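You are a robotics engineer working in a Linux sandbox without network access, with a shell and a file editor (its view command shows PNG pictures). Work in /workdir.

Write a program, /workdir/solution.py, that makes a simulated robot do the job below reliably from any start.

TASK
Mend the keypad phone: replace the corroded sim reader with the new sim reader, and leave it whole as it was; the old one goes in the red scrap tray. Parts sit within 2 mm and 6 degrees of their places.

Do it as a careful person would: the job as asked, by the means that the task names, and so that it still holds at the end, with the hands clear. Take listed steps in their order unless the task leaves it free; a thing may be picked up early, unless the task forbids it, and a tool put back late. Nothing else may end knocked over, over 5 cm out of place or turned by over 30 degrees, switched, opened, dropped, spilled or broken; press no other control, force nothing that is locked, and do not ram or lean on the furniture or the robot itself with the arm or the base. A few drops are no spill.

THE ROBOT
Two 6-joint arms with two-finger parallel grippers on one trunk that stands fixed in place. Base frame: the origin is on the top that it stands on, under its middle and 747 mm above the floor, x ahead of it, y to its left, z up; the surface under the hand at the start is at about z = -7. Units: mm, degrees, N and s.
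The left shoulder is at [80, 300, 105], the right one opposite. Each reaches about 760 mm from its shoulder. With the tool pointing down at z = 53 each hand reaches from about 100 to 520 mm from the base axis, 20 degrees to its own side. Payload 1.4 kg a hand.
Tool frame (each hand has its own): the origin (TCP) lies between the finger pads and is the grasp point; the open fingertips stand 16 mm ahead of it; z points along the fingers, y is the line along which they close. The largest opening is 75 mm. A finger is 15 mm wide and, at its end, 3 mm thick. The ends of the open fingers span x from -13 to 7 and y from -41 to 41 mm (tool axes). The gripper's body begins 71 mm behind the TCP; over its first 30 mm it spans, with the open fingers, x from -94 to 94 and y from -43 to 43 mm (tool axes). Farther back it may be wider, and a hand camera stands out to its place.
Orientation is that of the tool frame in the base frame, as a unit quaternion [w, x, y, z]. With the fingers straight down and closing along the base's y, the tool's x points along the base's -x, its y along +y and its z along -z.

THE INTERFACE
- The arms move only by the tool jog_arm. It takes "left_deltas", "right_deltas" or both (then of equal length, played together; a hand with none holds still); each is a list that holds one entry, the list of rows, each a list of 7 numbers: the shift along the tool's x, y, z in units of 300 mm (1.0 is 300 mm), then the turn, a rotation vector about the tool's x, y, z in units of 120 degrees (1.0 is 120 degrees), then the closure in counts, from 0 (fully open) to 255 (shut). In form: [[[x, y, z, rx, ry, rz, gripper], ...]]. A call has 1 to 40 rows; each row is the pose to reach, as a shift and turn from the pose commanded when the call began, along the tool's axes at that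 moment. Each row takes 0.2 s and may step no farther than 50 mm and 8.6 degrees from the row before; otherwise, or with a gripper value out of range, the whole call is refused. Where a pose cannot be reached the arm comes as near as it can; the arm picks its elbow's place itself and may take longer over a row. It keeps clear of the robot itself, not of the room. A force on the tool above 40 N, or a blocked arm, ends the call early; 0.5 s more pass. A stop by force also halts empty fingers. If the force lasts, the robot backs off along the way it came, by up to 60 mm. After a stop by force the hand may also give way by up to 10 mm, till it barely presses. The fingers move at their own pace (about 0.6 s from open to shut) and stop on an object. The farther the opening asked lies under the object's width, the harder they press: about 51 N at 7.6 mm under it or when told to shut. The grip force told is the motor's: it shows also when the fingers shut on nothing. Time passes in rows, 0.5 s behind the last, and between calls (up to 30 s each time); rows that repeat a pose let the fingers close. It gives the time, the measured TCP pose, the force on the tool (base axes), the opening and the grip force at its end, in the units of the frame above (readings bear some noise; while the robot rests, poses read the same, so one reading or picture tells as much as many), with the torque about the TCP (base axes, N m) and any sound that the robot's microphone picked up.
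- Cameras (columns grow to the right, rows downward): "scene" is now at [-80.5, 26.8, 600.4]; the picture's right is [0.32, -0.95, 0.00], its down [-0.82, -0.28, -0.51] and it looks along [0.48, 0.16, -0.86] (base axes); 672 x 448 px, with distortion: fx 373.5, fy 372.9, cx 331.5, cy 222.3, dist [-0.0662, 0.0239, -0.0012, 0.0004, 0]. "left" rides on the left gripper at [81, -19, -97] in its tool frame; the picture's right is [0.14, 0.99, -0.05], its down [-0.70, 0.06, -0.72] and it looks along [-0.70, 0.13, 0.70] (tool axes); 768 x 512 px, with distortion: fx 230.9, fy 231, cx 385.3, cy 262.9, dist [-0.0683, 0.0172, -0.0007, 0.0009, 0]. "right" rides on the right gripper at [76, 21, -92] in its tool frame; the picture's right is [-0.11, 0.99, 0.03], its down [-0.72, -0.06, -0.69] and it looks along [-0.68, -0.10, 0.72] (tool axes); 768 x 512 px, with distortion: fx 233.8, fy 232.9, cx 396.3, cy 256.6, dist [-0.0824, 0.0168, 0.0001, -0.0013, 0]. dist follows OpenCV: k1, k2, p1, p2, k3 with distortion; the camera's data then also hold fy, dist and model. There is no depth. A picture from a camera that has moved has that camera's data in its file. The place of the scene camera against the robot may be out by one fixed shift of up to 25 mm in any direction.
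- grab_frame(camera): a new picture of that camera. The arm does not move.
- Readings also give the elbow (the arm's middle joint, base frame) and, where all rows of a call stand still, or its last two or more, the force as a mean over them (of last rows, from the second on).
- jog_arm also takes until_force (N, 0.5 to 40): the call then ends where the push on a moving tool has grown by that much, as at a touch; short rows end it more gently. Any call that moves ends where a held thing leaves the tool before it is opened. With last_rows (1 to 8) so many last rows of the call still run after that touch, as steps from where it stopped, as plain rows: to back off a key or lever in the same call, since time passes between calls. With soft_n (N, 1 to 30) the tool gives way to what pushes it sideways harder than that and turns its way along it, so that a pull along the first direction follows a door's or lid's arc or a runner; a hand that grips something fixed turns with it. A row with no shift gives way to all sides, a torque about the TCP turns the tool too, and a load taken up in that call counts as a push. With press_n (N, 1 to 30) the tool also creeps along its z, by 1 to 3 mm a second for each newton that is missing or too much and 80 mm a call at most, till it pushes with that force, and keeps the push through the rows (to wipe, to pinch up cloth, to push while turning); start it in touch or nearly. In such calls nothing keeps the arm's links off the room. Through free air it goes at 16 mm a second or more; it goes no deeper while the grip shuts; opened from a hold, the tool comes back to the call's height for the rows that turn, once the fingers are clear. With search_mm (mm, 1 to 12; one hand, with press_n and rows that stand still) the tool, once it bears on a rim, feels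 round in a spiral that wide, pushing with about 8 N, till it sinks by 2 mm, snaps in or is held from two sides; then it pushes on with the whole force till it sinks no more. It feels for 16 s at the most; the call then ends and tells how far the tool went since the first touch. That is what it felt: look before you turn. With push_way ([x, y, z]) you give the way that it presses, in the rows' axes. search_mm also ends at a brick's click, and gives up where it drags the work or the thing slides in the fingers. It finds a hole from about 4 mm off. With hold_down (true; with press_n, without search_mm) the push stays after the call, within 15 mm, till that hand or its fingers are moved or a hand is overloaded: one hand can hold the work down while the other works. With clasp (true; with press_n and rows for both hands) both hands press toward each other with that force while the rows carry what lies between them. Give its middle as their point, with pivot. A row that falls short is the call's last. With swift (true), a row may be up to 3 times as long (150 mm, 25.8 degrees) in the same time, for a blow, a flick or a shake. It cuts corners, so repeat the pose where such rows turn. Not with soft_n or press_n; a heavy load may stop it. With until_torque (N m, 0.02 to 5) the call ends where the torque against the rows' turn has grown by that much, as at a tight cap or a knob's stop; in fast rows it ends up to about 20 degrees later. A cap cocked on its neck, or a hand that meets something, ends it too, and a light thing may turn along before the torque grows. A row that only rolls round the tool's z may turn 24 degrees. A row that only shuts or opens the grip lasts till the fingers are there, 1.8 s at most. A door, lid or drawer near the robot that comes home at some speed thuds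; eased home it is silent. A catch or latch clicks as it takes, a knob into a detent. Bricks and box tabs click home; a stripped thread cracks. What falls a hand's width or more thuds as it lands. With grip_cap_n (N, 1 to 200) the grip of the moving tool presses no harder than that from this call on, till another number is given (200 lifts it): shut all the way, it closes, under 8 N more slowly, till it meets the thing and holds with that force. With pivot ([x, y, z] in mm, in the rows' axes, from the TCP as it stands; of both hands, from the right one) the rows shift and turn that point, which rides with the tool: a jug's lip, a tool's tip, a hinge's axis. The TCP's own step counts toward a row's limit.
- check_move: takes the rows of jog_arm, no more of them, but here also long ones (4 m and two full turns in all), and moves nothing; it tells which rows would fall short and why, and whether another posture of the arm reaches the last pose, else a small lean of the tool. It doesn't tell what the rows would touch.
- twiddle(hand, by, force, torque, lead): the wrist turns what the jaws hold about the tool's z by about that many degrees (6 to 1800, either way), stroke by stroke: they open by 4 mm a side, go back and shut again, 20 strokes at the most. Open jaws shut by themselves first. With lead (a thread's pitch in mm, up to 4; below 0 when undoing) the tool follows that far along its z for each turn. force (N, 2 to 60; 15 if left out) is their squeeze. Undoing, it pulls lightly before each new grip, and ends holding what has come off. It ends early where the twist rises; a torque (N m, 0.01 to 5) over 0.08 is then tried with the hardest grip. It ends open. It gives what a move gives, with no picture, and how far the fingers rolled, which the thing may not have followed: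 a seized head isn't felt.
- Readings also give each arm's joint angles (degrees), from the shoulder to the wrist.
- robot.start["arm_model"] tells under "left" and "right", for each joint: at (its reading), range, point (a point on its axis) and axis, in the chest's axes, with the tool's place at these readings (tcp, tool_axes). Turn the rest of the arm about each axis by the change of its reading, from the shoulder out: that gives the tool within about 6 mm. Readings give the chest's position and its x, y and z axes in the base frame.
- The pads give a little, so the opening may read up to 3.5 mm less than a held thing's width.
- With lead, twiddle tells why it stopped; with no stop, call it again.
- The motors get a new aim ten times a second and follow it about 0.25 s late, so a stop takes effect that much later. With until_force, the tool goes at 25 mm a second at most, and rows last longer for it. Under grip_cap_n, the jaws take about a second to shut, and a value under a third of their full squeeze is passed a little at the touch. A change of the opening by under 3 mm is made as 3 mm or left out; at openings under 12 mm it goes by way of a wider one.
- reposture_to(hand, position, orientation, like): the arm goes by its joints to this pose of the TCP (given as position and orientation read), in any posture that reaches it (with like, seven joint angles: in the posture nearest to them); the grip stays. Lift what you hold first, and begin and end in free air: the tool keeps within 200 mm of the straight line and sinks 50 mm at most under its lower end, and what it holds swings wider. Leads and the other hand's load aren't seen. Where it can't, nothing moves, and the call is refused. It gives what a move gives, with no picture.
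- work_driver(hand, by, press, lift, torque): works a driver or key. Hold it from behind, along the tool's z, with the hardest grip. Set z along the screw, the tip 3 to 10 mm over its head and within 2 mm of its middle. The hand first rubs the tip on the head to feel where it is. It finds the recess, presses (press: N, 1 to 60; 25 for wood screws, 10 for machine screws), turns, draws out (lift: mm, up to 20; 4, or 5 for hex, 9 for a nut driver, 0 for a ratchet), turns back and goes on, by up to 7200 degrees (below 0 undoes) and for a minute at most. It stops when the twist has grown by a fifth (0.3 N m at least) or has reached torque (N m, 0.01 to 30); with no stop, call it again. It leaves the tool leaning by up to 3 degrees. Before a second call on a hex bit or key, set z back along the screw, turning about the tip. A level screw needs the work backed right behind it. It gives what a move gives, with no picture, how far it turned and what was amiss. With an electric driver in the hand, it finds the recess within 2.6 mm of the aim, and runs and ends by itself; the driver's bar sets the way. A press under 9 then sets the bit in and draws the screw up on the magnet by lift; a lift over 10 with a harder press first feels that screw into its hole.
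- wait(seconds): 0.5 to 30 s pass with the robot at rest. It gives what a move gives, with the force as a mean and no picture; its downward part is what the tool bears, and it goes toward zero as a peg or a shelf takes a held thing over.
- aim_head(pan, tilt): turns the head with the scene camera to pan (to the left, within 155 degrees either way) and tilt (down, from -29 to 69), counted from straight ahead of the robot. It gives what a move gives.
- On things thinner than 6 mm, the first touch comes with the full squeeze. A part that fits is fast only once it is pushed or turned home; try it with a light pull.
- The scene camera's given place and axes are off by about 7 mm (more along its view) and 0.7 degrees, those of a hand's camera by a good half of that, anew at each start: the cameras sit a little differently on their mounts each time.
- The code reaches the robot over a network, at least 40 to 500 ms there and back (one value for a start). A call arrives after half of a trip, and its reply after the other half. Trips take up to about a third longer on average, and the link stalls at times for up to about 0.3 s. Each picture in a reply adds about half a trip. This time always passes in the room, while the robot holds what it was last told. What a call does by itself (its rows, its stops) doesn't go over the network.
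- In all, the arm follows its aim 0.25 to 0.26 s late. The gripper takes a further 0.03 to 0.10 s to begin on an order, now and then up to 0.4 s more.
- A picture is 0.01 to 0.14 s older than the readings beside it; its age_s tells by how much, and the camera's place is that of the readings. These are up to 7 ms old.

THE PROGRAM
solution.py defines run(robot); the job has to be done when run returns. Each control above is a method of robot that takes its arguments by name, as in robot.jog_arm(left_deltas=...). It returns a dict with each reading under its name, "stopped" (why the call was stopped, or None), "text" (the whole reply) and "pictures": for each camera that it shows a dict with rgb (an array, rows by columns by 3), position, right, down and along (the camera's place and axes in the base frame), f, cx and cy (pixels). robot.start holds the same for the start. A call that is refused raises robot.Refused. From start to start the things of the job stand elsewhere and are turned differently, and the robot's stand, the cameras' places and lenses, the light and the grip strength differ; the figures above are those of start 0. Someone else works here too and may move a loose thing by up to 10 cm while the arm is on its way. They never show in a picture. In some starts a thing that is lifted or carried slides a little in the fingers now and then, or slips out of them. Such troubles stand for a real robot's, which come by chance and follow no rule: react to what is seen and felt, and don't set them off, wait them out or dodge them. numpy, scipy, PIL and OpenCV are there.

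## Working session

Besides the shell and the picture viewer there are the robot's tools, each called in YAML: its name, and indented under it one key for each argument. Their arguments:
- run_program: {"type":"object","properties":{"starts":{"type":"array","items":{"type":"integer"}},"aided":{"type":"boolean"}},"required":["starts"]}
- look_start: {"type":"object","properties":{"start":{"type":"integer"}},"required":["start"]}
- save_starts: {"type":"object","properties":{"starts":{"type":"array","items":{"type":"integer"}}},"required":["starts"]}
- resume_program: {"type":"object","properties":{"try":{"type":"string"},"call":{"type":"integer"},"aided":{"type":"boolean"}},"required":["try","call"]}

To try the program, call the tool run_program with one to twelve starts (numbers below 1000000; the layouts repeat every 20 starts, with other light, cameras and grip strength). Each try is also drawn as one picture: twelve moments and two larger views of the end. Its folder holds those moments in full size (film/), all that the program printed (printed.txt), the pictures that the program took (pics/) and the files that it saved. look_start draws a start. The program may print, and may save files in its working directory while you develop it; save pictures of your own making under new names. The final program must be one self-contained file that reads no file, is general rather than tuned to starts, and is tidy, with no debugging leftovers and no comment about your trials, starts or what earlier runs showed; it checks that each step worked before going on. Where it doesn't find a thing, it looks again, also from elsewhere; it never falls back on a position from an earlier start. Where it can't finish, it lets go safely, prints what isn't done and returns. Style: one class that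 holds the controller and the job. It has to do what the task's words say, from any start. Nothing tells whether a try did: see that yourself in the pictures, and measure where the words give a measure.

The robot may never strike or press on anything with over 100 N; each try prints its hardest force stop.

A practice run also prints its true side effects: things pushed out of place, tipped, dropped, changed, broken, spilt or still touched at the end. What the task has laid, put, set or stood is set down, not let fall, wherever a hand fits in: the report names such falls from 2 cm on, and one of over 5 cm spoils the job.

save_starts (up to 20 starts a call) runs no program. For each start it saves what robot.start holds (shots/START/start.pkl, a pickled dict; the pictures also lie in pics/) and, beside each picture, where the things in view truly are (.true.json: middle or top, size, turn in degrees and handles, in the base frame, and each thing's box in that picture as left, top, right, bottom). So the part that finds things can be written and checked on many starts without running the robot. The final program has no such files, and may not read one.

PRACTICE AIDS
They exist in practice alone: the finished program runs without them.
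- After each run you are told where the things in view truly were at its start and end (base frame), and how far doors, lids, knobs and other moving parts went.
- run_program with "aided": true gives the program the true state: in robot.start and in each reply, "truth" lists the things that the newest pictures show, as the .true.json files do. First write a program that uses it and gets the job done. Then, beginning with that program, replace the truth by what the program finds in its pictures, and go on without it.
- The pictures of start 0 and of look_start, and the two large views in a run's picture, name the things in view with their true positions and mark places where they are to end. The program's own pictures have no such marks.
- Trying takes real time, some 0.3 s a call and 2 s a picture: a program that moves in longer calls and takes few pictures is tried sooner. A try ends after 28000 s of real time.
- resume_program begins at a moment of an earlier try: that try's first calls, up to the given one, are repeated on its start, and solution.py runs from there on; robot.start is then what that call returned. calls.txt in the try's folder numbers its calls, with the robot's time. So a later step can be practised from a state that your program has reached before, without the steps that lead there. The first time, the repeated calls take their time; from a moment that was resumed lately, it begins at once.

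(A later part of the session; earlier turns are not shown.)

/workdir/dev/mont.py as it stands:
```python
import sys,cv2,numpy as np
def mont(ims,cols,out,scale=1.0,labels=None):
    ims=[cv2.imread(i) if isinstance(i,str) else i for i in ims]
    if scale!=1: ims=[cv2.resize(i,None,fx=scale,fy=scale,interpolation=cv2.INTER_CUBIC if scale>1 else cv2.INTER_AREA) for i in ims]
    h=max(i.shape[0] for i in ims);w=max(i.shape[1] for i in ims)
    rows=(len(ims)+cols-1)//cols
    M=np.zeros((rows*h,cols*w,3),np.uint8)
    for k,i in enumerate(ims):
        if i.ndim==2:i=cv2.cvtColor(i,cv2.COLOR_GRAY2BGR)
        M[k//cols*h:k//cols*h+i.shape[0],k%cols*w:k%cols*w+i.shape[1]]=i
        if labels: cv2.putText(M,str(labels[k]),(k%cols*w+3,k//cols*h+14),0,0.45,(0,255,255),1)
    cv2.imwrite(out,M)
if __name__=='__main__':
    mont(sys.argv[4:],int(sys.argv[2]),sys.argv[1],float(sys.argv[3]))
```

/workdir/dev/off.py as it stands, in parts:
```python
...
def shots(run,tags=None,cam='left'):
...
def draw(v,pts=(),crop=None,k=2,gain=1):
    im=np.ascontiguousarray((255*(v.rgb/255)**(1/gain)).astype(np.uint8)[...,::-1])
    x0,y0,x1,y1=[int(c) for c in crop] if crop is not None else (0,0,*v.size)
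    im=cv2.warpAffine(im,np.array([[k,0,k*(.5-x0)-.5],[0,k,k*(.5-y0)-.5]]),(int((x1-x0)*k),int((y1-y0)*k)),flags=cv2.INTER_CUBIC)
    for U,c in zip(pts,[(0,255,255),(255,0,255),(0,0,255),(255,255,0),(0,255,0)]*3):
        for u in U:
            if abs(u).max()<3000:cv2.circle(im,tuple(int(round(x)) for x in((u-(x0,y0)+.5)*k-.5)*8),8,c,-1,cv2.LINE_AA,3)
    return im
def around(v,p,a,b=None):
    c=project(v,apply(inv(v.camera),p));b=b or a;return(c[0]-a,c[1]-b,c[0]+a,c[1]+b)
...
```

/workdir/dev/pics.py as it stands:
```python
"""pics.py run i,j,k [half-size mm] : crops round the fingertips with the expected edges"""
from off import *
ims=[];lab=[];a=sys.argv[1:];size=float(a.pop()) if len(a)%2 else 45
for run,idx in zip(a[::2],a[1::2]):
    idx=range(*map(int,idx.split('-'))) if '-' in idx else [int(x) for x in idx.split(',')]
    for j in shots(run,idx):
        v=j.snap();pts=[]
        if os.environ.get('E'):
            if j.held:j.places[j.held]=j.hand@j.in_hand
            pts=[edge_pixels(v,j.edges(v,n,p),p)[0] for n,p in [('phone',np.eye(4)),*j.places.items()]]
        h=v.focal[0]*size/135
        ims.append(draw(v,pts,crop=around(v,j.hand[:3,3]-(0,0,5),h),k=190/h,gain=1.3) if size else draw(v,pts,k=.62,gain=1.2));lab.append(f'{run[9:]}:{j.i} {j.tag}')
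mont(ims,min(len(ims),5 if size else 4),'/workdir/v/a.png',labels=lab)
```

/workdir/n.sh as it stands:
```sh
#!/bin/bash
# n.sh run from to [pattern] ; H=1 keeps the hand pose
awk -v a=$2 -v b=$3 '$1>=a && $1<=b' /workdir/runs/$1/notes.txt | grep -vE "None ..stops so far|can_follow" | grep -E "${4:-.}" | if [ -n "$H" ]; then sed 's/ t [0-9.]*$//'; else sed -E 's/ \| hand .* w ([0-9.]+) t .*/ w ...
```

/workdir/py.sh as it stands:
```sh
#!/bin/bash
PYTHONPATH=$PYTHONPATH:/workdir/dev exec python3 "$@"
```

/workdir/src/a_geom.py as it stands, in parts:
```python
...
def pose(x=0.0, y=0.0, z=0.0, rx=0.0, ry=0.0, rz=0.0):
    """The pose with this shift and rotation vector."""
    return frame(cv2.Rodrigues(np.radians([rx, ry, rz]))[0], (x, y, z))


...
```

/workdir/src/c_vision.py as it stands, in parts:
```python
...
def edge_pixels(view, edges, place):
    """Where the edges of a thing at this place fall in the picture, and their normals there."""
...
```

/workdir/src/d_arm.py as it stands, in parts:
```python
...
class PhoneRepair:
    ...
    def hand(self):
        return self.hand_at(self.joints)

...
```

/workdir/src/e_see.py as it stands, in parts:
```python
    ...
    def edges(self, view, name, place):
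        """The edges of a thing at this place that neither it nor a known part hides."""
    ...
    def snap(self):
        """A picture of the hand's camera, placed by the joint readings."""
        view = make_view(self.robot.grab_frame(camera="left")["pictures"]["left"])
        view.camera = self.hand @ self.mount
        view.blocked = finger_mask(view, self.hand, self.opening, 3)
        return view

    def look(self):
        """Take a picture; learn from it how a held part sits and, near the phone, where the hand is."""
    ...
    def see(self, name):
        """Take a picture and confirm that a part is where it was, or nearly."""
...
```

run_program:
  starts: [262,263,264,265,267,268,269,270,274,233]
  aided: true

```text
start 262: the program ran to its end; ended at 710 s after 455 calls; force stops 0; side effects: none; picture: runs/022_start262/film.png
truly, at the start (base frame, mm): new sim reader middle [357.0, 164.0, 14.0], turned -109.0 degrees; teal back cover middle [333.0, 27.0, 31.0], turned -89.0 degrees; scrap top [347.0, -166.0, 2.0], turned -74.0 degrees; spares rest middle [371.0, 206.0, 5.0], turned -109.0 degrees; red scrap tray middle [347.0, -166.0, 10.0], turned -74.0 degrees; leaflet middle [599.0, 82.0, 123.0], turned -100.0 degrees
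truly, at the end (base frame, mm): new sim reader middle [357.0, 164.0, 14.0], turned -109.0 degrees; white battery middle [319.0, 26.0, 33.0], turned -89.0 degrees; teal back cover middle [197.0, 127.0, 4.0], turned 91.0 degrees; scrap top [347.0, -166.0, 2.0], turned -74.0 degrees; spares rest middle [371.0, 206.0, 5.0], turned -109.0 degrees; red scrap tray middle [347.0, -166.0, 10.0], turned -74.0 degrees; leaflet middle [599.0, 82.0, 123.0], turned -100.0 degrees
RECOVERED
Trying the cover again: the top of the cover was not where it seemed.
Trying the cover again: the phone is out of reach with this grip.
Trying the cover again: the phone is out of reach with this grip.
Trying the cover again: the phone is out of reach with this grip.
Trying the cover again: the phone is out of reach with this grip.
Trying the cover again: the phone is out of reach with this grip.
Stopped test gave up

start 263: the program ran to its end; ended at 509 s after 350 calls; force stops 0; side effects: none; picture: runs/022_start263/film.png
truly, at the start (base frame, mm): new sim reader middle [320.0, 186.0, 12.0], turned -81.0 degrees; teal back cover middle [242.0, 7.0, 26.0], turned -97.0 degrees; scrap top [230.0, -178.0, -2.0], turned -99.0 degrees; spares rest middle [313.0, 229.0, 2.0], turned -81.0 degrees; leaflet middle [505.0, -76.0, 134.0], turned -96.0 degrees; red scrap tray middle [230.0, -178.0, 7.0], turned -99.0 degrees
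truly, at the end (base frame, mm): new sim reader middle [320.0, 186.0, 12.0], turned -81.0 degrees; white battery middle [228.0, 8.0, 28.0], turned -97.0 degrees; teal back cover middle [159.0, 129.0, 0.0], turned 83.0 degrees; scrap top [230.0, -178.0, -2.0], turned -99.0 degrees; spares rest middle [313.0, 229.0, 2.0], turned -81.0 degrees; red scrap tray middle [230.0, -178.0, 7.0], turned -99.0 degrees; leaflet middle [505.0, -76.0, 134.0], turned -96.0 degrees
Trying the cover again: the top of the cover was not where it seemed.
Trying the cover again: the phone is out of reach with this grip.
Trying the cover again: the phone is out of reach with this grip.
Trying the cover again: the phone is out of reach with this grip.
Trying the cover again: the phone is out of reach with this grip.
Trying the cover again: the phone is out of reach with this grip.
Stopped test gave up

start 264: the program ran to its end; ended at 321 s after 199 calls; force stops 0; side effects: none; picture: runs/022_start264/film.png
truly, at the start (base frame, mm): new sim reader middle [307.0, 210.0, 17.0], turned -87.0 degrees; teal back cover middle [284.0, 14.0, 32.0], turned -120.0 degrees; scrap top [192.0, -140.0, 2.0], turned -120.0 degrees; spares rest middle [305.0, 256.0, 6.0], turned -87.0 degrees; red scrap tray middle [192.0, -140.0, 11.0], turned -120.0 degrees; leaflet middle [534.0, 4.0, 125.0], turned -119.0 degrees
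truly, at the end (base frame, mm): white battery middle [272.0, 21.0, 33.0], turned -120.0 degrees; teal back cover middle [211.0, -39.0, 4.0], turned 51.0 degrees; scrap top [192.0, -140.0, 2.0], turned -120.0 degrees; red scrap tray middle [192.0, -140.0, 11.0], turned -120.0 degrees
Trying the cover again: the cover was not found.
Stopped test gave up

start 265: the program ran to its end; ended at 359 s after 226 calls; force stops 0; side effects: none; picture: runs/022_start265/film.png
truly, at the start (base frame, mm): new sim reader middle [265.0, 133.0, 10.0], turned -45.0 degrees; teal back cover middle [319.0, -7.0, 25.0], turned -79.0 degrees; scrap top [364.0, -193.0, -3.0], turned -84.0 degrees; red scrap tray middle [364.0, -193.0, 6.0], turned -84.0 degrees; spares rest middle [235.0, 163.0, 1.0], turned -45.0 degrees; leaflet middle [512.0, 89.0, 116.0], turned -68.0 degrees
truly, at the end (base frame, mm): new sim reader middle [265.0, 133.0, 10.0], turned -45.0 degrees; teal back cover middle [319.0, -7.0, 25.0], turned -78.0 degrees; scrap top [364.0, -193.0, -3.0], turned -84.0 degrees; leaflet middle [512.0, 89.0, 116.0], turned -68.0 degrees; red scrap tray middle [364.0, -193.0, 6.0], turned -84.0 degrees; spares rest middle [235.0, 163.0, 1.0], turned -45.0 degrees
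RECOVERED
RECOVERED
ALL OK

start 267: the program ran to its end; ended at 1207 s after 778 calls; force stops 0; side effects: none; picture: runs/022_start267/film.png
truly, at the start (base frame, mm): new sim reader middle [200.0, 187.0, 10.0], turned -114.0 degrees; teal back cover middle [321.0, 34.0, 26.0], turned -90.0 degrees; scrap top [333.0, -148.0, -4.0], turned -97.0 degrees; red scrap tray middle [333.0, -148.0, 4.0], turned -97.0 degrees; spares rest middle [218.0, 228.0, 0.0], turned -114.0 degrees; leaflet middle [562.0, -101.0, 117.0], turned -81.0 degrees
truly, at the end (base frame, mm): new sim reader middle [200.0, 187.0, 10.0], turned -114.0 degrees; teal back cover middle [325.0, 34.0, 31.0], turned -90.0 degrees; scrap top [333.0, -148.0, -4.0], turned -97.0 degrees; red scrap tray middle [333.0, -148.0, 4.0], turned -97.0 degrees; spares rest middle [218.0, 228.0, 0.0], turned -114.0 degrees; leaflet middle [562.0, -101.0, 117.0], turned -81.0 degrees
Trying the cover again: the cover does not sit in its seat.
Trying the cover again: the cover does not sit in its seat.
Trying the cover again: the cover does not sit in its seat.
Trying the cover again: the cover does not sit in its seat.
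Trying the cover again: the cover does not sit in its seat.
Trying the cover again: the cover does not sit in its seat.
Stopped test gave up

start 268: the program ran to its end; ended at 481 s after 304 calls; force stops 0; side effects: none; picture: runs/022_start268/film.png
truly, at the start (base frame, mm): new sim reader middle [236.0, 86.0, 17.0], turned -55.0 degrees; teal back cover middle [302.0, -21.0, 32.0], turned -81.0 degrees; scrap top [278.0, -128.0, 3.0], turned -179.0 degrees; red scrap tray middle [278.0, -128.0, 11.0], turned -179.0 degrees; leaflet middle [508.0, 50.0, 125.0], turned -92.0 degrees; spares rest middle [209.0, 126.0, 7.0], turned -55.0 degrees
truly, at the end (base frame, mm): new sim reader middle [236.0, 86.0, 17.0], turned -55.0 degrees; teal back cover middle [302.0, -21.0, 32.0], turned -81.0 degrees; scrap top [277.0, -129.0, 3.0], turned -178.0 degrees; red scrap tray middle [277.0, -129.0, 11.0], turned -178.0 degrees; spares rest middle [209.0, 126.0, 7.0], turned -55.0 degrees; leaflet middle [508.0, 50.0, 125.0], turned -92.0 degrees
RECOVERED
Trying the cover again: the phone is out of reach with this grip.
Trying the cover again: the phone is out of reach with this grip.
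RECOVERED
ALL OK

start 269: the program ran to its end; ended at 1088 s after 717 calls; force stops 0; side effects: none; picture: runs/022_start269/film.png
truly, at the start (base frame, mm): new sim reader middle [169.0, 89.0, 14.0], turned -62.0 degrees; teal back cover middle [305.0, -40.0, 29.0], turned -77.0 degrees; scrap top [359.0, -227.0, 1.0], turned -72.0 degrees; red scrap tray middle [359.0, -227.0, 9.0], turned -72.0 degrees; leaflet middle [563.0, 68.0, 129.0], turned -79.0 degrees; spares rest middle [147.0, 130.0, 5.0], turned -62.0 degrees
truly, at the end (base frame, mm): new sim reader middle [169.0, 89.0, 14.0], turned -62.0 degrees; teal back cover middle [297.0, -42.0, 39.0], turned 103.0 degrees; scrap top [359.0, -227.0, 1.0], turned -72.0 degrees; red scrap tray middle [359.0, -227.0, 9.0], turned -72.0 degrees; spares rest middle [147.0, 130.0, 5.0], turned -62.0 degrees; leaflet middle [563.0, 68.0, 129.0], turned -79.0 degrees
Trying the cover again: there is no room to lay the cover down.
Trying the cover again: the cover does not sit in its seat.
Trying the cover again: the cover does not sit in its seat.
Trying the cover again: the cover does not sit in its seat.
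Trying the cover again: the cover does not sit in its seat.
Stopped test gave up

start 270: the program ran to its end; ended at 365 s after 243 calls; force stops 0; side effects: none; picture: runs/022_start270/film.png
truly, at the start (base frame, mm): new sim reader middle [180.0, 87.0, 13.0], turned -111.0 degrees; teal back cover middle [314.0, -25.0, 29.0], turned -78.0 degrees; scrap top [355.0, -200.0, -1.0], turned -77.0 degrees; red scrap tray middle [355.0, -200.0, 8.0], turned -77.0 degrees; leaflet middle [521.0, -43.0, 129.0], turned -83.0 degrees; spares rest middle [197.0, 132.0, 3.0], turned -111.0 degrees
truly, at the end (base frame, mm): new sim reader middle [180.0, 87.0, 13.0], turned -111.0 degrees; teal back cover middle [314.0, -25.0, 29.0], turned -77.0 degrees; scrap top [355.0, -200.0, -1.0], turned -77.0 degrees; leaflet middle [521.0, -43.0, 129.0], turned -83.0 degrees; red scrap tray middle [355.0, -200.0, 8.0], turned -77.0 degrees; spares rest middle [197.0, 132.0, 3.0], turned -111.0 degrees
RECOVERED
RECOVERED
ALL OK

start 274: the program ran to its end; ended at 808 s after 503 calls; force stops 0; side effects: none; picture: runs/022_start274/film.png
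truly, at the start (base frame, mm): new sim reader middle [253.0, 172.0, 9.0], turned -81.0 degrees; teal back cover middle [340.0, -12.0, 24.0], turned -99.0 degrees; scrap top [319.0, -193.0, -5.0], turned -92.0 degrees; red scrap tray middle [319.0, -193.0, 4.0], turned -92.0 degrees; spares rest middle [246.0, 216.0, -1.0], turned -81.0 degrees; leaflet middle [576.0, 11.0, 120.0], turned -113.0 degrees
truly, at the end (base frame, mm): new sim reader middle [253.0, 172.0, 9.0], turned -81.0 degrees; white battery middle [326.0, -10.0, 26.0], turned -99.0 degrees; teal back cover middle [169.0, 66.0, -3.0], turned 81.0 degrees; scrap top [319.0, -193.0, -5.0], turned -92.0 degrees; spares rest middle [246.0, 216.0, -1.0], turned -81.0 degrees; red scrap tray middle [319.0, -193.0, 4.0], turned -92.0 degrees; leaflet middle [576.0, 11.0, 120.0], turned -113.0 degrees
RECOVERED
Trying the cover again: the top of the cover was not where it seemed.
Trying the cover again: the phone is out of reach with this grip.
Trying the cover again: the phone is out of reach with this grip.
Trying the cover again: the phone is out of reach with this grip.
Trying the cover again: the phone is out of reach with this grip.
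Trying the cover again: the phone is out of reach with this grip.
Stopped test gave up

start 233: the program ran to its end; ended at 172 s after 136 calls; force stops 0; side effects: kp cover is still touched; picture: runs/022_start233/film.png
truly, at the start (base frame, mm): new sim reader middle [241.0, 395.0, 14.0], turned -48.0 degrees; teal back cover middle [175.0, 186.0, 31.0], turned -76.0 degrees; scrap top [226.0, 3.0, 0.0], turned -77.0 degrees; spares rest middle [211.0, 428.0, 4.0], turned -48.0 degrees; leaflet middle [439.0, 115.0, 122.0], turned -68.0 degrees; red scrap tray middle [226.0, 3.0, 8.0], turned -77.0 degrees; power bank lid middle [393.0, -692.0, 13.0], turned -76.0 degrees; lid rest middle [393.0, -692.0, 3.0], turned -76.0 degrees
truly, at the end (base frame, mm): new sim reader middle [241.0, 395.0, 14.0], turned -48.0 degrees; white battery middle [162.0, 183.0, 32.0], turned -76.0 degrees; teal back cover middle [46.0, 156.0, 53.0], turned -96.0 degrees; scrap top [226.0, 3.0, 0.0], turned -77.0 degrees; red scrap tray middle [226.0, 3.0, 8.0], turned -77.0 degrees; power bank lid middle [393.0, -692.0, 13.0], turned -76.0 degrees; spares rest middle [211.0, 428.0, 4.0], turned -48.0 degrees; lid rest middle [393.0, -692.0, 3.0], turned -76.0 degrees; purple cell middle [268.0, -745.0, 33.0], turned -68.0 degrees; purple cell middle [218.0, -758.0, 33.0], turned -80.0 degrees; purple cell middle [279.0, -791.0, 33.0], turned -57.0 degrees; leaflet middle [439.0, 115.0, 122.0], turned -68.0 degrees; purple cell middle [229.0, -803.0, 33.0], turned -72.0 degrees; cell stand middle [260.0, -821.0, 5.0], turned -76.0 degrees; purple cell middle [290.0, -837.0, 33.0], turned -60.0 degrees; purple cell middle [240.0, -850.0, 33.0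], turned -75.0 degrees
Trying the cover again: the arm fell short of a pose.
Trying the cover again: the arm fell short of a pose.
Trying the cover again: the arm fell short of a pose.
Trying the cover again: the arm fell short of a pose.
Trying the cover again: the arm fell short of a pose.
Trying the cover again: the arm fell short of a pose.
Stopped test gave up
```

```bash
cd /workdir && for s in 264 233; do echo == $s; H=1 ./n.sh 022_start$s 60 140 "DROP|recog|pushed|TROUBLE|top|grip|!|see" | sed 's/ F .* w / w/' | cut -c1-190 | head -14; done; echo == 267;  ./n.sh 022_start267 60 330 "DROP|recog|pushed|TROUBLE|top|grip|!|sunk|pressed|fitted|stood" | cut -c1-150 | head -24; echo == 269;  ./n.sh 022_start269 60 400 "DROP|recog|pushed|TROUBLE|top|grip|!|sunk|pressed|fitted|stood" | cut -c1-150 | head -12; grep -c can_follow runs/022_*/notes.txt
```

```text
== 264
66 recognise cover [0.98 0.97 0.95 0.76 0.71] [-35.77 -81.48 8.59 1.84 0.01 171.45] | hand [-50.54 -26.12 60.22 0.06 -0.17 0.09] w75.00
70 recognise cover [0.82 0.75 0.71 0.65 0.64] [-33.09 -81.74 5.61 0.68 -1.87 -9.69] | hand [-51.24 -80.76 61.56 0.08 -0.02 0.11] w75.00
74 recognise cover [0.77 0.71 0.71 0.69 0.66] [-31.51 -82.81 8.33 -7.73 -4.85 -7.63] | hand [-54.16 1.26 61.54 0.07 0.08 -0.04] w75.00
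78 recognise cover [0.79 0.76 0.75 0.65 0.59] [-33.59 -79.95 27.47 -7.69 8.17 -9.53] | hand [18.55 1.20 62.63 -0.09 -2.45 -0.06] w75.00
82 recognise cover [0.00 0.00 0.00 0.00 0.00] [-25.57 22.69 13.31 0.10 0.18 -17.43] | hand [-138.87 -0.59 62.24 -0.16 -0.28 0.25] w75.00
86 recognise cover [0.85 0.84 0.59 0.55 0.51] [-37.92 -84.91 16.84 -1.61 -4.18 -11.14] | hand [-55.39 -151.39 61.53 -0.12 0.06 0.16] w75.00
90 recognise cover [0.84 0.77 0.76 0.68 0.63] [-34.80 -82.80 8.40 -0.39 0.45 -8.05] | hand [-53.16 -85.74 60.49 0.03 0.10 -0.08] w75.00
94 recognise cover [0.79 0.77 0.61 0.59 0.57] [-33.75 -84.15 15.15 -1.37 -0.78 -9.29] | hand [-14.53 -148.46 62.67 0.16 -11.39 0.19] w75.00
98 recognise cover [0.99 0.99 0.65 0.58 0.58] [-37.16 -82.96 11.62 -0.59 0.22 -8.56] | hand [-138.73 -150.59 60.88 0.10 -0.16 0.35] w75.00
102 recognise cover [0.71 0.70 0.70 0.68 0.49] [-36.00 -82.95 13.16 -4.46 -5.22 -9.44] | hand [-52.24 -82.69 61.41 -0.01 -0.12 0.13] w75.00
106 recognise cover [0.69 0.67 0.63 0.61 0.60] [-41.05 -78.89 20.84 -14.74 0.25 -8.33] | hand [18.40 -0.47 62.53 0.04 -23.78 -0.08] w75.00
110 recognise cover [0.00 0.00 0.00 0.00 0.00] [-81.21 1.02 50.95 3.52 1.24 -161.08] | hand [-223.02 -0.52 62.21 0.02 -0.41 -0.01] w75.00
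114 recognise cover [0.00 0.00 0.00 0.00 0.00] [-75.46 177.30 7.24 -0.99 -2.15 33.15] | hand [-55.78 150.08 61.29 0.02 -0.06 -0.02] w75.00
118 recognise cover [0.39 0.37 0.32 0.00 0.00] [159.25 145.07 44.96 -8.15 -15.85 162.88] | hand [19.77 150.87 62.42 -0.12 -2.63 0.20] w75.00
== 233
60 recognise cover [1.16 0.96 0.59 0.54 0.47] [-11.57 -40.44 28.15 48.05 -3.47 -3.27] | hand [-24.50 -11.78 61.96 0.02 -0.25 0.05] w75.10
66 pushed [69.64 -39.00 11.00 0.00 -16.00 0.00] | hand [-78.04 -38.94 55.25 -0.10 -0.65 0.18] w3.80
70 recognise cover [1.15 1.15 1.11 1.01 0.88] [-151.20 -19.03 18.64 1.08 -3.55 -19.02] | hand [-162.27 -38.02 59.97 0.14 -0.07 0.18] w75.10
74 see cover 0.80 1.28 0.99 [-151.81 -18.00 18.40 0.27 -3.39 -19.37] [-0.61 1.02 -0.24 -0.76 0.29 -0.38] | hand [-150.97 -17.85 31.52 0.37 -0.04 -18.99] w66.10
83 top cover -0.08 [0.37 0.18 -0.08 -0.96 3.22 -0.18] | hand [-151.40 -17.96 18.34 -0.13 -0.04 -19.56] w4.10
86 ! shift/pick/take/lift_off/grasp/straddle/servo/settle/step_joints None ["left hand out of reach, approached as far as the arm can: row 2 (row 2: the arm would meet the robot's body; shor
88 ! shift/pick/take/lift_off/grasp/straddle/servo/settle/step_joints None ["left hand out of reach, approached as far as the arm can: row 2 (row 2: the arm would meet the robot's body; shor
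89 ! shift/pick/take/lift_off/grasp/straddle/servo/settle/step_joints None ["left hand out of reach, approached as far as the arm can: row 1 (row 1: the arm would meet the robot's body; shor
90 ! shift/pick/take/lift_off/grasp/straddle/servo/settle/step_joints None ["left hand out of reach, approached as far as the arm can: row 1 (row 1: the arm would meet the robot's body; shor
91 ! shift/pick/take/lift_off/grasp/straddle/servo/settle/step_joints None ["left hand out of reach, approached as far as the arm can: row 1 (row 1: the arm would meet the robot's body; shor
93 ! shift/pick/take/lift_off/grasp/straddle/servo/settle/step_joints None ["left hand out of reach, approached as far as the arm can: row 1 (row 1: the arm would meet the robot's body; shor
94 ! shift/pick/take/lift_off/grasp/straddle/servo/settle/step_joints None ["left hand out of reach, approached as far as the arm can: row 1 (row 1: the arm would meet the robot's body; shor
95 ! shift/pick/take/lift_off/grasp/straddle/servo/settle/step_joints None ["left hand out of reach, approached as far as the arm can: row 1 (row 1: the arm would meet the robot's body; shor
96 ! shift/pick/take/lift_off/grasp/straddle/servo/settle/step_joints None ["left hand out of reach, approached as far as the arm can: row 1 (row 1: the arm would meet the robot's body; shor
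== 267
63 pushed [58.53 39.00 11.00 0.00 -16.00 0.00] w5.20
67 recognise cover [1.38 1.38 1.33 1.33 1.27] [-146.23 23.29 10.84 -1.35 -0.55 13.98] w75.00
77 top cover 1.76 [0.68 -0.46 1.76 -0.12 0.19 -0.07] w3.60
82 grip cover 48.55 7 w48.20
127 sunk cover [0.76 -0.83 7.55 -0.25 0.57 -0.27] w48.00
147 sunk cover [0.76 -0.48 7.02 -0.49 0.44 -0.18] w48.00
164 sunk cover [0.30 -0.69 6.70 -0.52 -0.03 -0.12] w48.00
172 pressed cover False [0.30 -0.71 6.07 -0.37 0.43 -0.10] w48.00
178 fitted cover False 7.84 [0.14 0.66 6.10 -0.67 3.19 -1.36] w63.00
178 TROUBLE cover the cover does not sit in its seat w63.00
190 top cover -0.66 [-1.29 0.88 -0.66 1.02 -2.71 -0.40] w4.60
197 grip cover 48.55 7 w48.20
226 sunk cover [0.49 -0.52 6.41 0.14 0.28 0.07] w48.20
239 sunk cover [0.04 -0.56 6.43 0.14 -0.51 -0.10] w48.20
259 sunk cover [0.77 -0.36 6.32 -0.40 -0.36 0.05] w48.20
267 pressed cover False [0.80 -0.41 6.03 -0.07 0.25 0.11] w48.20
273 fitted cover False 8.11 [1.35 -0.14 6.39 -0.42 3.24 0.18] w65.20
273 TROUBLE cover the cover does not sit in its seat w65.20
286 top cover -0.74 [-0.44 1.07 -0.74 0.78 -3.37 -0.71] w4.40
291 grip cover 48.55 7 w48.20
== 269
70 top cover -8.93 [-1.68 3.01 -8.93 0.79 -0.87 -0.19] w3.10
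80 grip cover 46.74 7 w46.00
86 TROUBLE cover there is no room to lay the cover down w46.00
132 sunk cover [-3.19 -2.60 13.34 -0.14 1.14 0.51] w46.00
182 sunk cover [-0.12 -1.40 11.41 -0.16 -0.42 0.31] w46.00
220 sunk cover [0.97 -2.41 11.22 -1.26 0.18 -0.02] w46.00
228 pressed cover False [3.38 -2.11 10.58 -1.05 2.12 0.70] w46.00
234 fitted cover False 10.51 [1.11 -2.52 9.92 -0.01 -0.31 0.35] w60.80
234 TROUBLE cover the cover does not sit in its seat w60.80
247 top cover -10.29 [-0.30 0.87 -10.29 1.23 0.80 0.12] w3.50
265 grip cover 46.74 7 w46.40
301 sunk cover [-0.27 -0.33 2.88 -0.66 0.92 0.07] w46.40
runs/022_start233/notes.txt:0
runs/022_start262/notes.txt:0
runs/022_start263/notes.txt:0
runs/022_start264/notes.txt:25
runs/022_start265/notes.txt:0
runs/022_start267/notes.txt:0
runs/022_start268/notes.txt:0
runs/022_start269/notes.txt:0
runs/022_start270/notes.txt:0
runs/022_start274/notes.txt:0
```

```bash
cd /workdir && ./n.sh 022_start263 40 160 "DROP|recog|top|grip|parked|stood|turned" | cut -c1-150; ./n.sh 022_start267 40 130 "DROP|recog|hold|held|phone" | cut -c1-130|head -12;  ./n.sh 022_start268 150 300 "DROP|recog|hold|top|TROUBLE" | cut -c1-130|head -12; a=$(grep -E "stood|turned" runs/022_start263/notes.txt | cut -d' ' -f1 | paste -sd,); b=$(grep -E "stood|turned" runs/022_start274/notes.txt | cut -d' ' -f1 | paste -sd,); ./py.sh dev/pics.py 022_start263 $a 022_start274 $b 022_start264 66,70 022_start233 70 022_start267 57,67,127,178,273 0
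```

```text
50 DROP cover [-37.50 27.38 50.28 0.13 0.29 0.24] w47.20
63 recognise cover [0.84 0.55 0.53 0.49 0.46] [-44.28 72.74 17.02 -1.26 -4.75 0.07] w74.90
67 recognise cover [0.86 0.79 0.71 0.69 0.65] [-38.17 75.50 5.30 -0.48 -1.44 1.29] w74.90
71 recognise cover [1.14 1.14 0.78 0.57 0.53] [-43.05 74.34 12.13 0.12 -0.00 1.50] w74.90
88 top cover -11.03 [-3.96 4.34 -11.03 1.99 2.33 0.12] w5.60
99 grip cover 47.54 7 w47.20
114 parked [-94.11 114.25 10.81 1.87 1.48 -0.47] w46.90
126 grip cover 47.54 7 w47.20
131 stood  w47.20
134 turned  w47.90
140 recognise cover [1.35 1.34 1.34 1.34 1.34] [-93.32 116.46 11.93 -0.83 -0.77 -179.71] w74.60
140 TROUBLE cover the top of the cover was not where it seemed w74.60
153 top cover -1.31 [0.95 -1.28 -1.31 -0.09 -0.28 -179.87] w5.30
158 grip cover 47.54 7 w47.50
42 held 0.90 [0.39 -0.11 7.00 -0.05 -0.27 0.05] free [0.40 -0.11 6.99 -0.06 -0.28 0.04] w48.20
42 phone 0.98 [0.31 1.00 0.40 0.02 -0.04 0.00] w48.20
44 DROP cover [-18.06 16.63 48.72 0.35 0.16 0.09] w48.20
57 phone 0.73 [-0.03 -1.21 -0.43 0.13 0.01 -0.07] w74.60
57 recognise cover [1.19 0.33 0.31 0.00 0.00] [-20.73 39.08 26.89 -48.75 -4.06 2.84] w74.60
67 recognise cover [1.38 1.38 1.33 1.33 1.27] [-146.23 23.29 10.84 -1.35 -0.55 13.98] w75.00
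83 hold [-0.50 0.33 7.30 0.03 0.07 -0.05] w48.20
83 held 0.92 [1.26 -0.09 6.96 0.17 0.13 -0.01] free [1.28 -0.10 6.92 0.23 0.10 -0.02] w48.20
85 held 0.87 [1.20 -0.12 7.14 -0.18 0.14 -0.09] free [1.21 -0.11 7.13 -0.28 0.14 -0.10] w48.20
88 held 0.69 [0.13 -0.08 4.76 -0.43 1.81 -0.39] free [1.08 -0.12 2.43 -0.16 0.14 -0.12] w48.00
88 phone 0.97 [0.33 1.41 -0.10 0.06 -0.03 0.07] w48.00
91 held 0.53 [-2.30 -1.78 6.67 -0.35 1.62 0.57] free [-2.07 -1.57 5.84 -0.12 1.11 0.99] w48.00
162 recognise cover [1.11 0.51 0.45 0.38 0.29] [-8.58 38.60 26.78 -49.12 -4.31 2.25] w75.00
172 recognise cover [1.25 1.15 0.93 0.88 0.66] [-115.99 -17.92 23.56 -25.24 -13.13 59.66] w74.90
182 top cover -0.32 [-0.32 -2.25 -0.32 0.62 -0.76 -179.99] w3.70
192 hold [-0.23 -0.97 5.84 0.18 -0.06 0.05] w48.50
205 TROUBLE cover the phone is out of reach with this grip w62.60
220 top cover -0.91 [0.68 -0.64 -0.91 0.43 0.93 179.45] w5.00
233 hold [0.61 -0.08 7.37 -0.18 -0.01 0.05] w48.20
246 TROUBLE cover the phone is out of reach with this grip w62.20
257 top cover -0.21 [-0.33 0.07 -0.21 0.67 0.67 179.79] w4.50
263 hold [0.32 -0.31 6.44 0.28 -0.16 -0.27] w48.20
```

View /workdir/v/a.png

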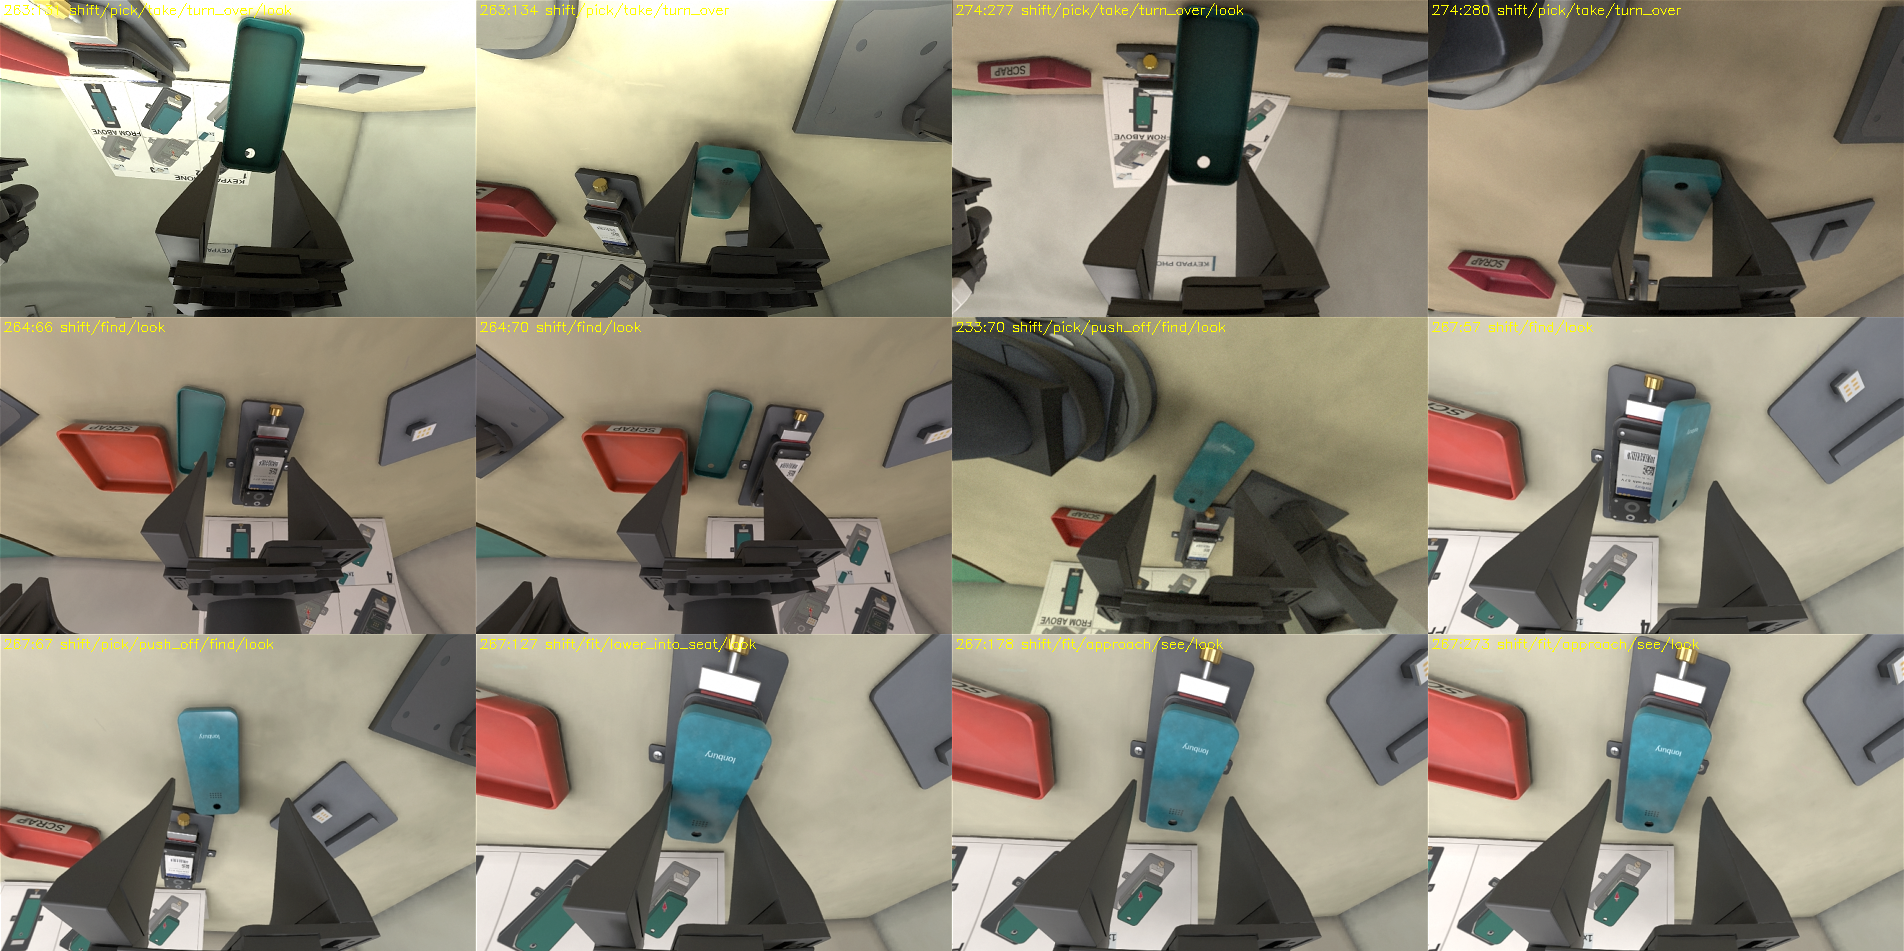

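```bash
cd /workdir && ./n.sh 022_start267 86 130 "held|phone|entry" | cut -c1-130|head -16; cat > dev/t267.py <<'E'
from off import *
ims=[];lab=[]
for j in shots('022_start267',[85,88,91,127,178]):
    v=j.snap();old=j.hand@j.in_hand if j.held else j.places['cover']
    v=j.look()
    if not j.held:j.see('cover')
    P=j.places['cover'];Q=j.hand@pose(1.2,-.1,7.1) if j.held else pose(4,0,44)
    pts=[edge_pixels(v,j.edges(v,'cover',p),p)[0] for p in (P,Q)]
    h=v.focal[0]*65/135
    ims.append(draw(v,pts,crop=around(v,j.hand[:3,3]-(15,0,0),h*.7,h),k=330/h,gain=1.3));lab.append(str(j.i))
mont(ims[1:],4,'/workdir/v/a.png',labels=lab[1:])
E
./py.sh dev/t267.py
```

```text
88 held 0.69 [0.13 -0.08 4.76 -0.43 1.81 -0.39] free [1.08 -0.12 2.43 -0.16 0.14 -0.12] w48.00
88 phone 0.97 [0.33 1.41 -0.10 0.06 -0.03 0.07] w48.00
91 held 0.53 [-2.30 -1.78 6.67 -0.35 1.62 0.57] free [-2.07 -1.57 5.84 -0.12 1.11 0.99] w48.00
91 phone 0.96 [-0.74 -1.72 0.38 -0.16 -0.11 -0.33] w48.00
96 held 0.44 [-2.30 -1.78 6.67 -0.35 1.62 0.57] free [0.39 0.27 5.76 0.94 -3.68 0.68] w48.00
96 phone 0.94 [0.48 1.39 -0.29 0.07 0.21 0.31] w48.00
104 held 0.30 [-2.30 -1.78 6.67 -0.35 1.62 0.57] free [-7.29 0.02 6.43 -0.05 -1.47 0.21] w48.00
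104 phone 0.94 [0.13 0.06 0.10 -0.04 0.00 0.02] w48.00
111 held 0.35 [-2.30 -1.78 6.67 -0.35 1.62 0.57] free [1.30 -0.11 5.55 -0.10 0.74 -0.03] w48.00
111 phone 0.93 [0.10 0.05 0.06 -0.03 -0.02 -0.02] w48.00
118 held 0.33 [-2.30 -1.78 6.67 -0.35 1.62 0.57] free [1.31 -0.08 6.09 -0.16 0.54 -0.04] w48.00
118 phone 0.96 [-0.09 -0.01 -0.24 0.02 0.01 -0.01] w48.00
125 held 0.36 [-2.30 -1.78 6.67 -0.35 1.62 0.57] free [1.41 -0.11 5.05 1.02 1.96 0.01] w48.00
125 phone 0.94 [0.05 -0.07 -0.02 -0.07 0.02 0.01] w48.00
125 entry cover [0.76 -0.79 7.58 -0.28 0.56 -0.26] w48.00
127 held 0.36 [-2.30 -1.78 6.67 -0.35 1.62 0.57] free [1.36 -0.12 5.04 1.05 2.04 -0.03] w48.00
```

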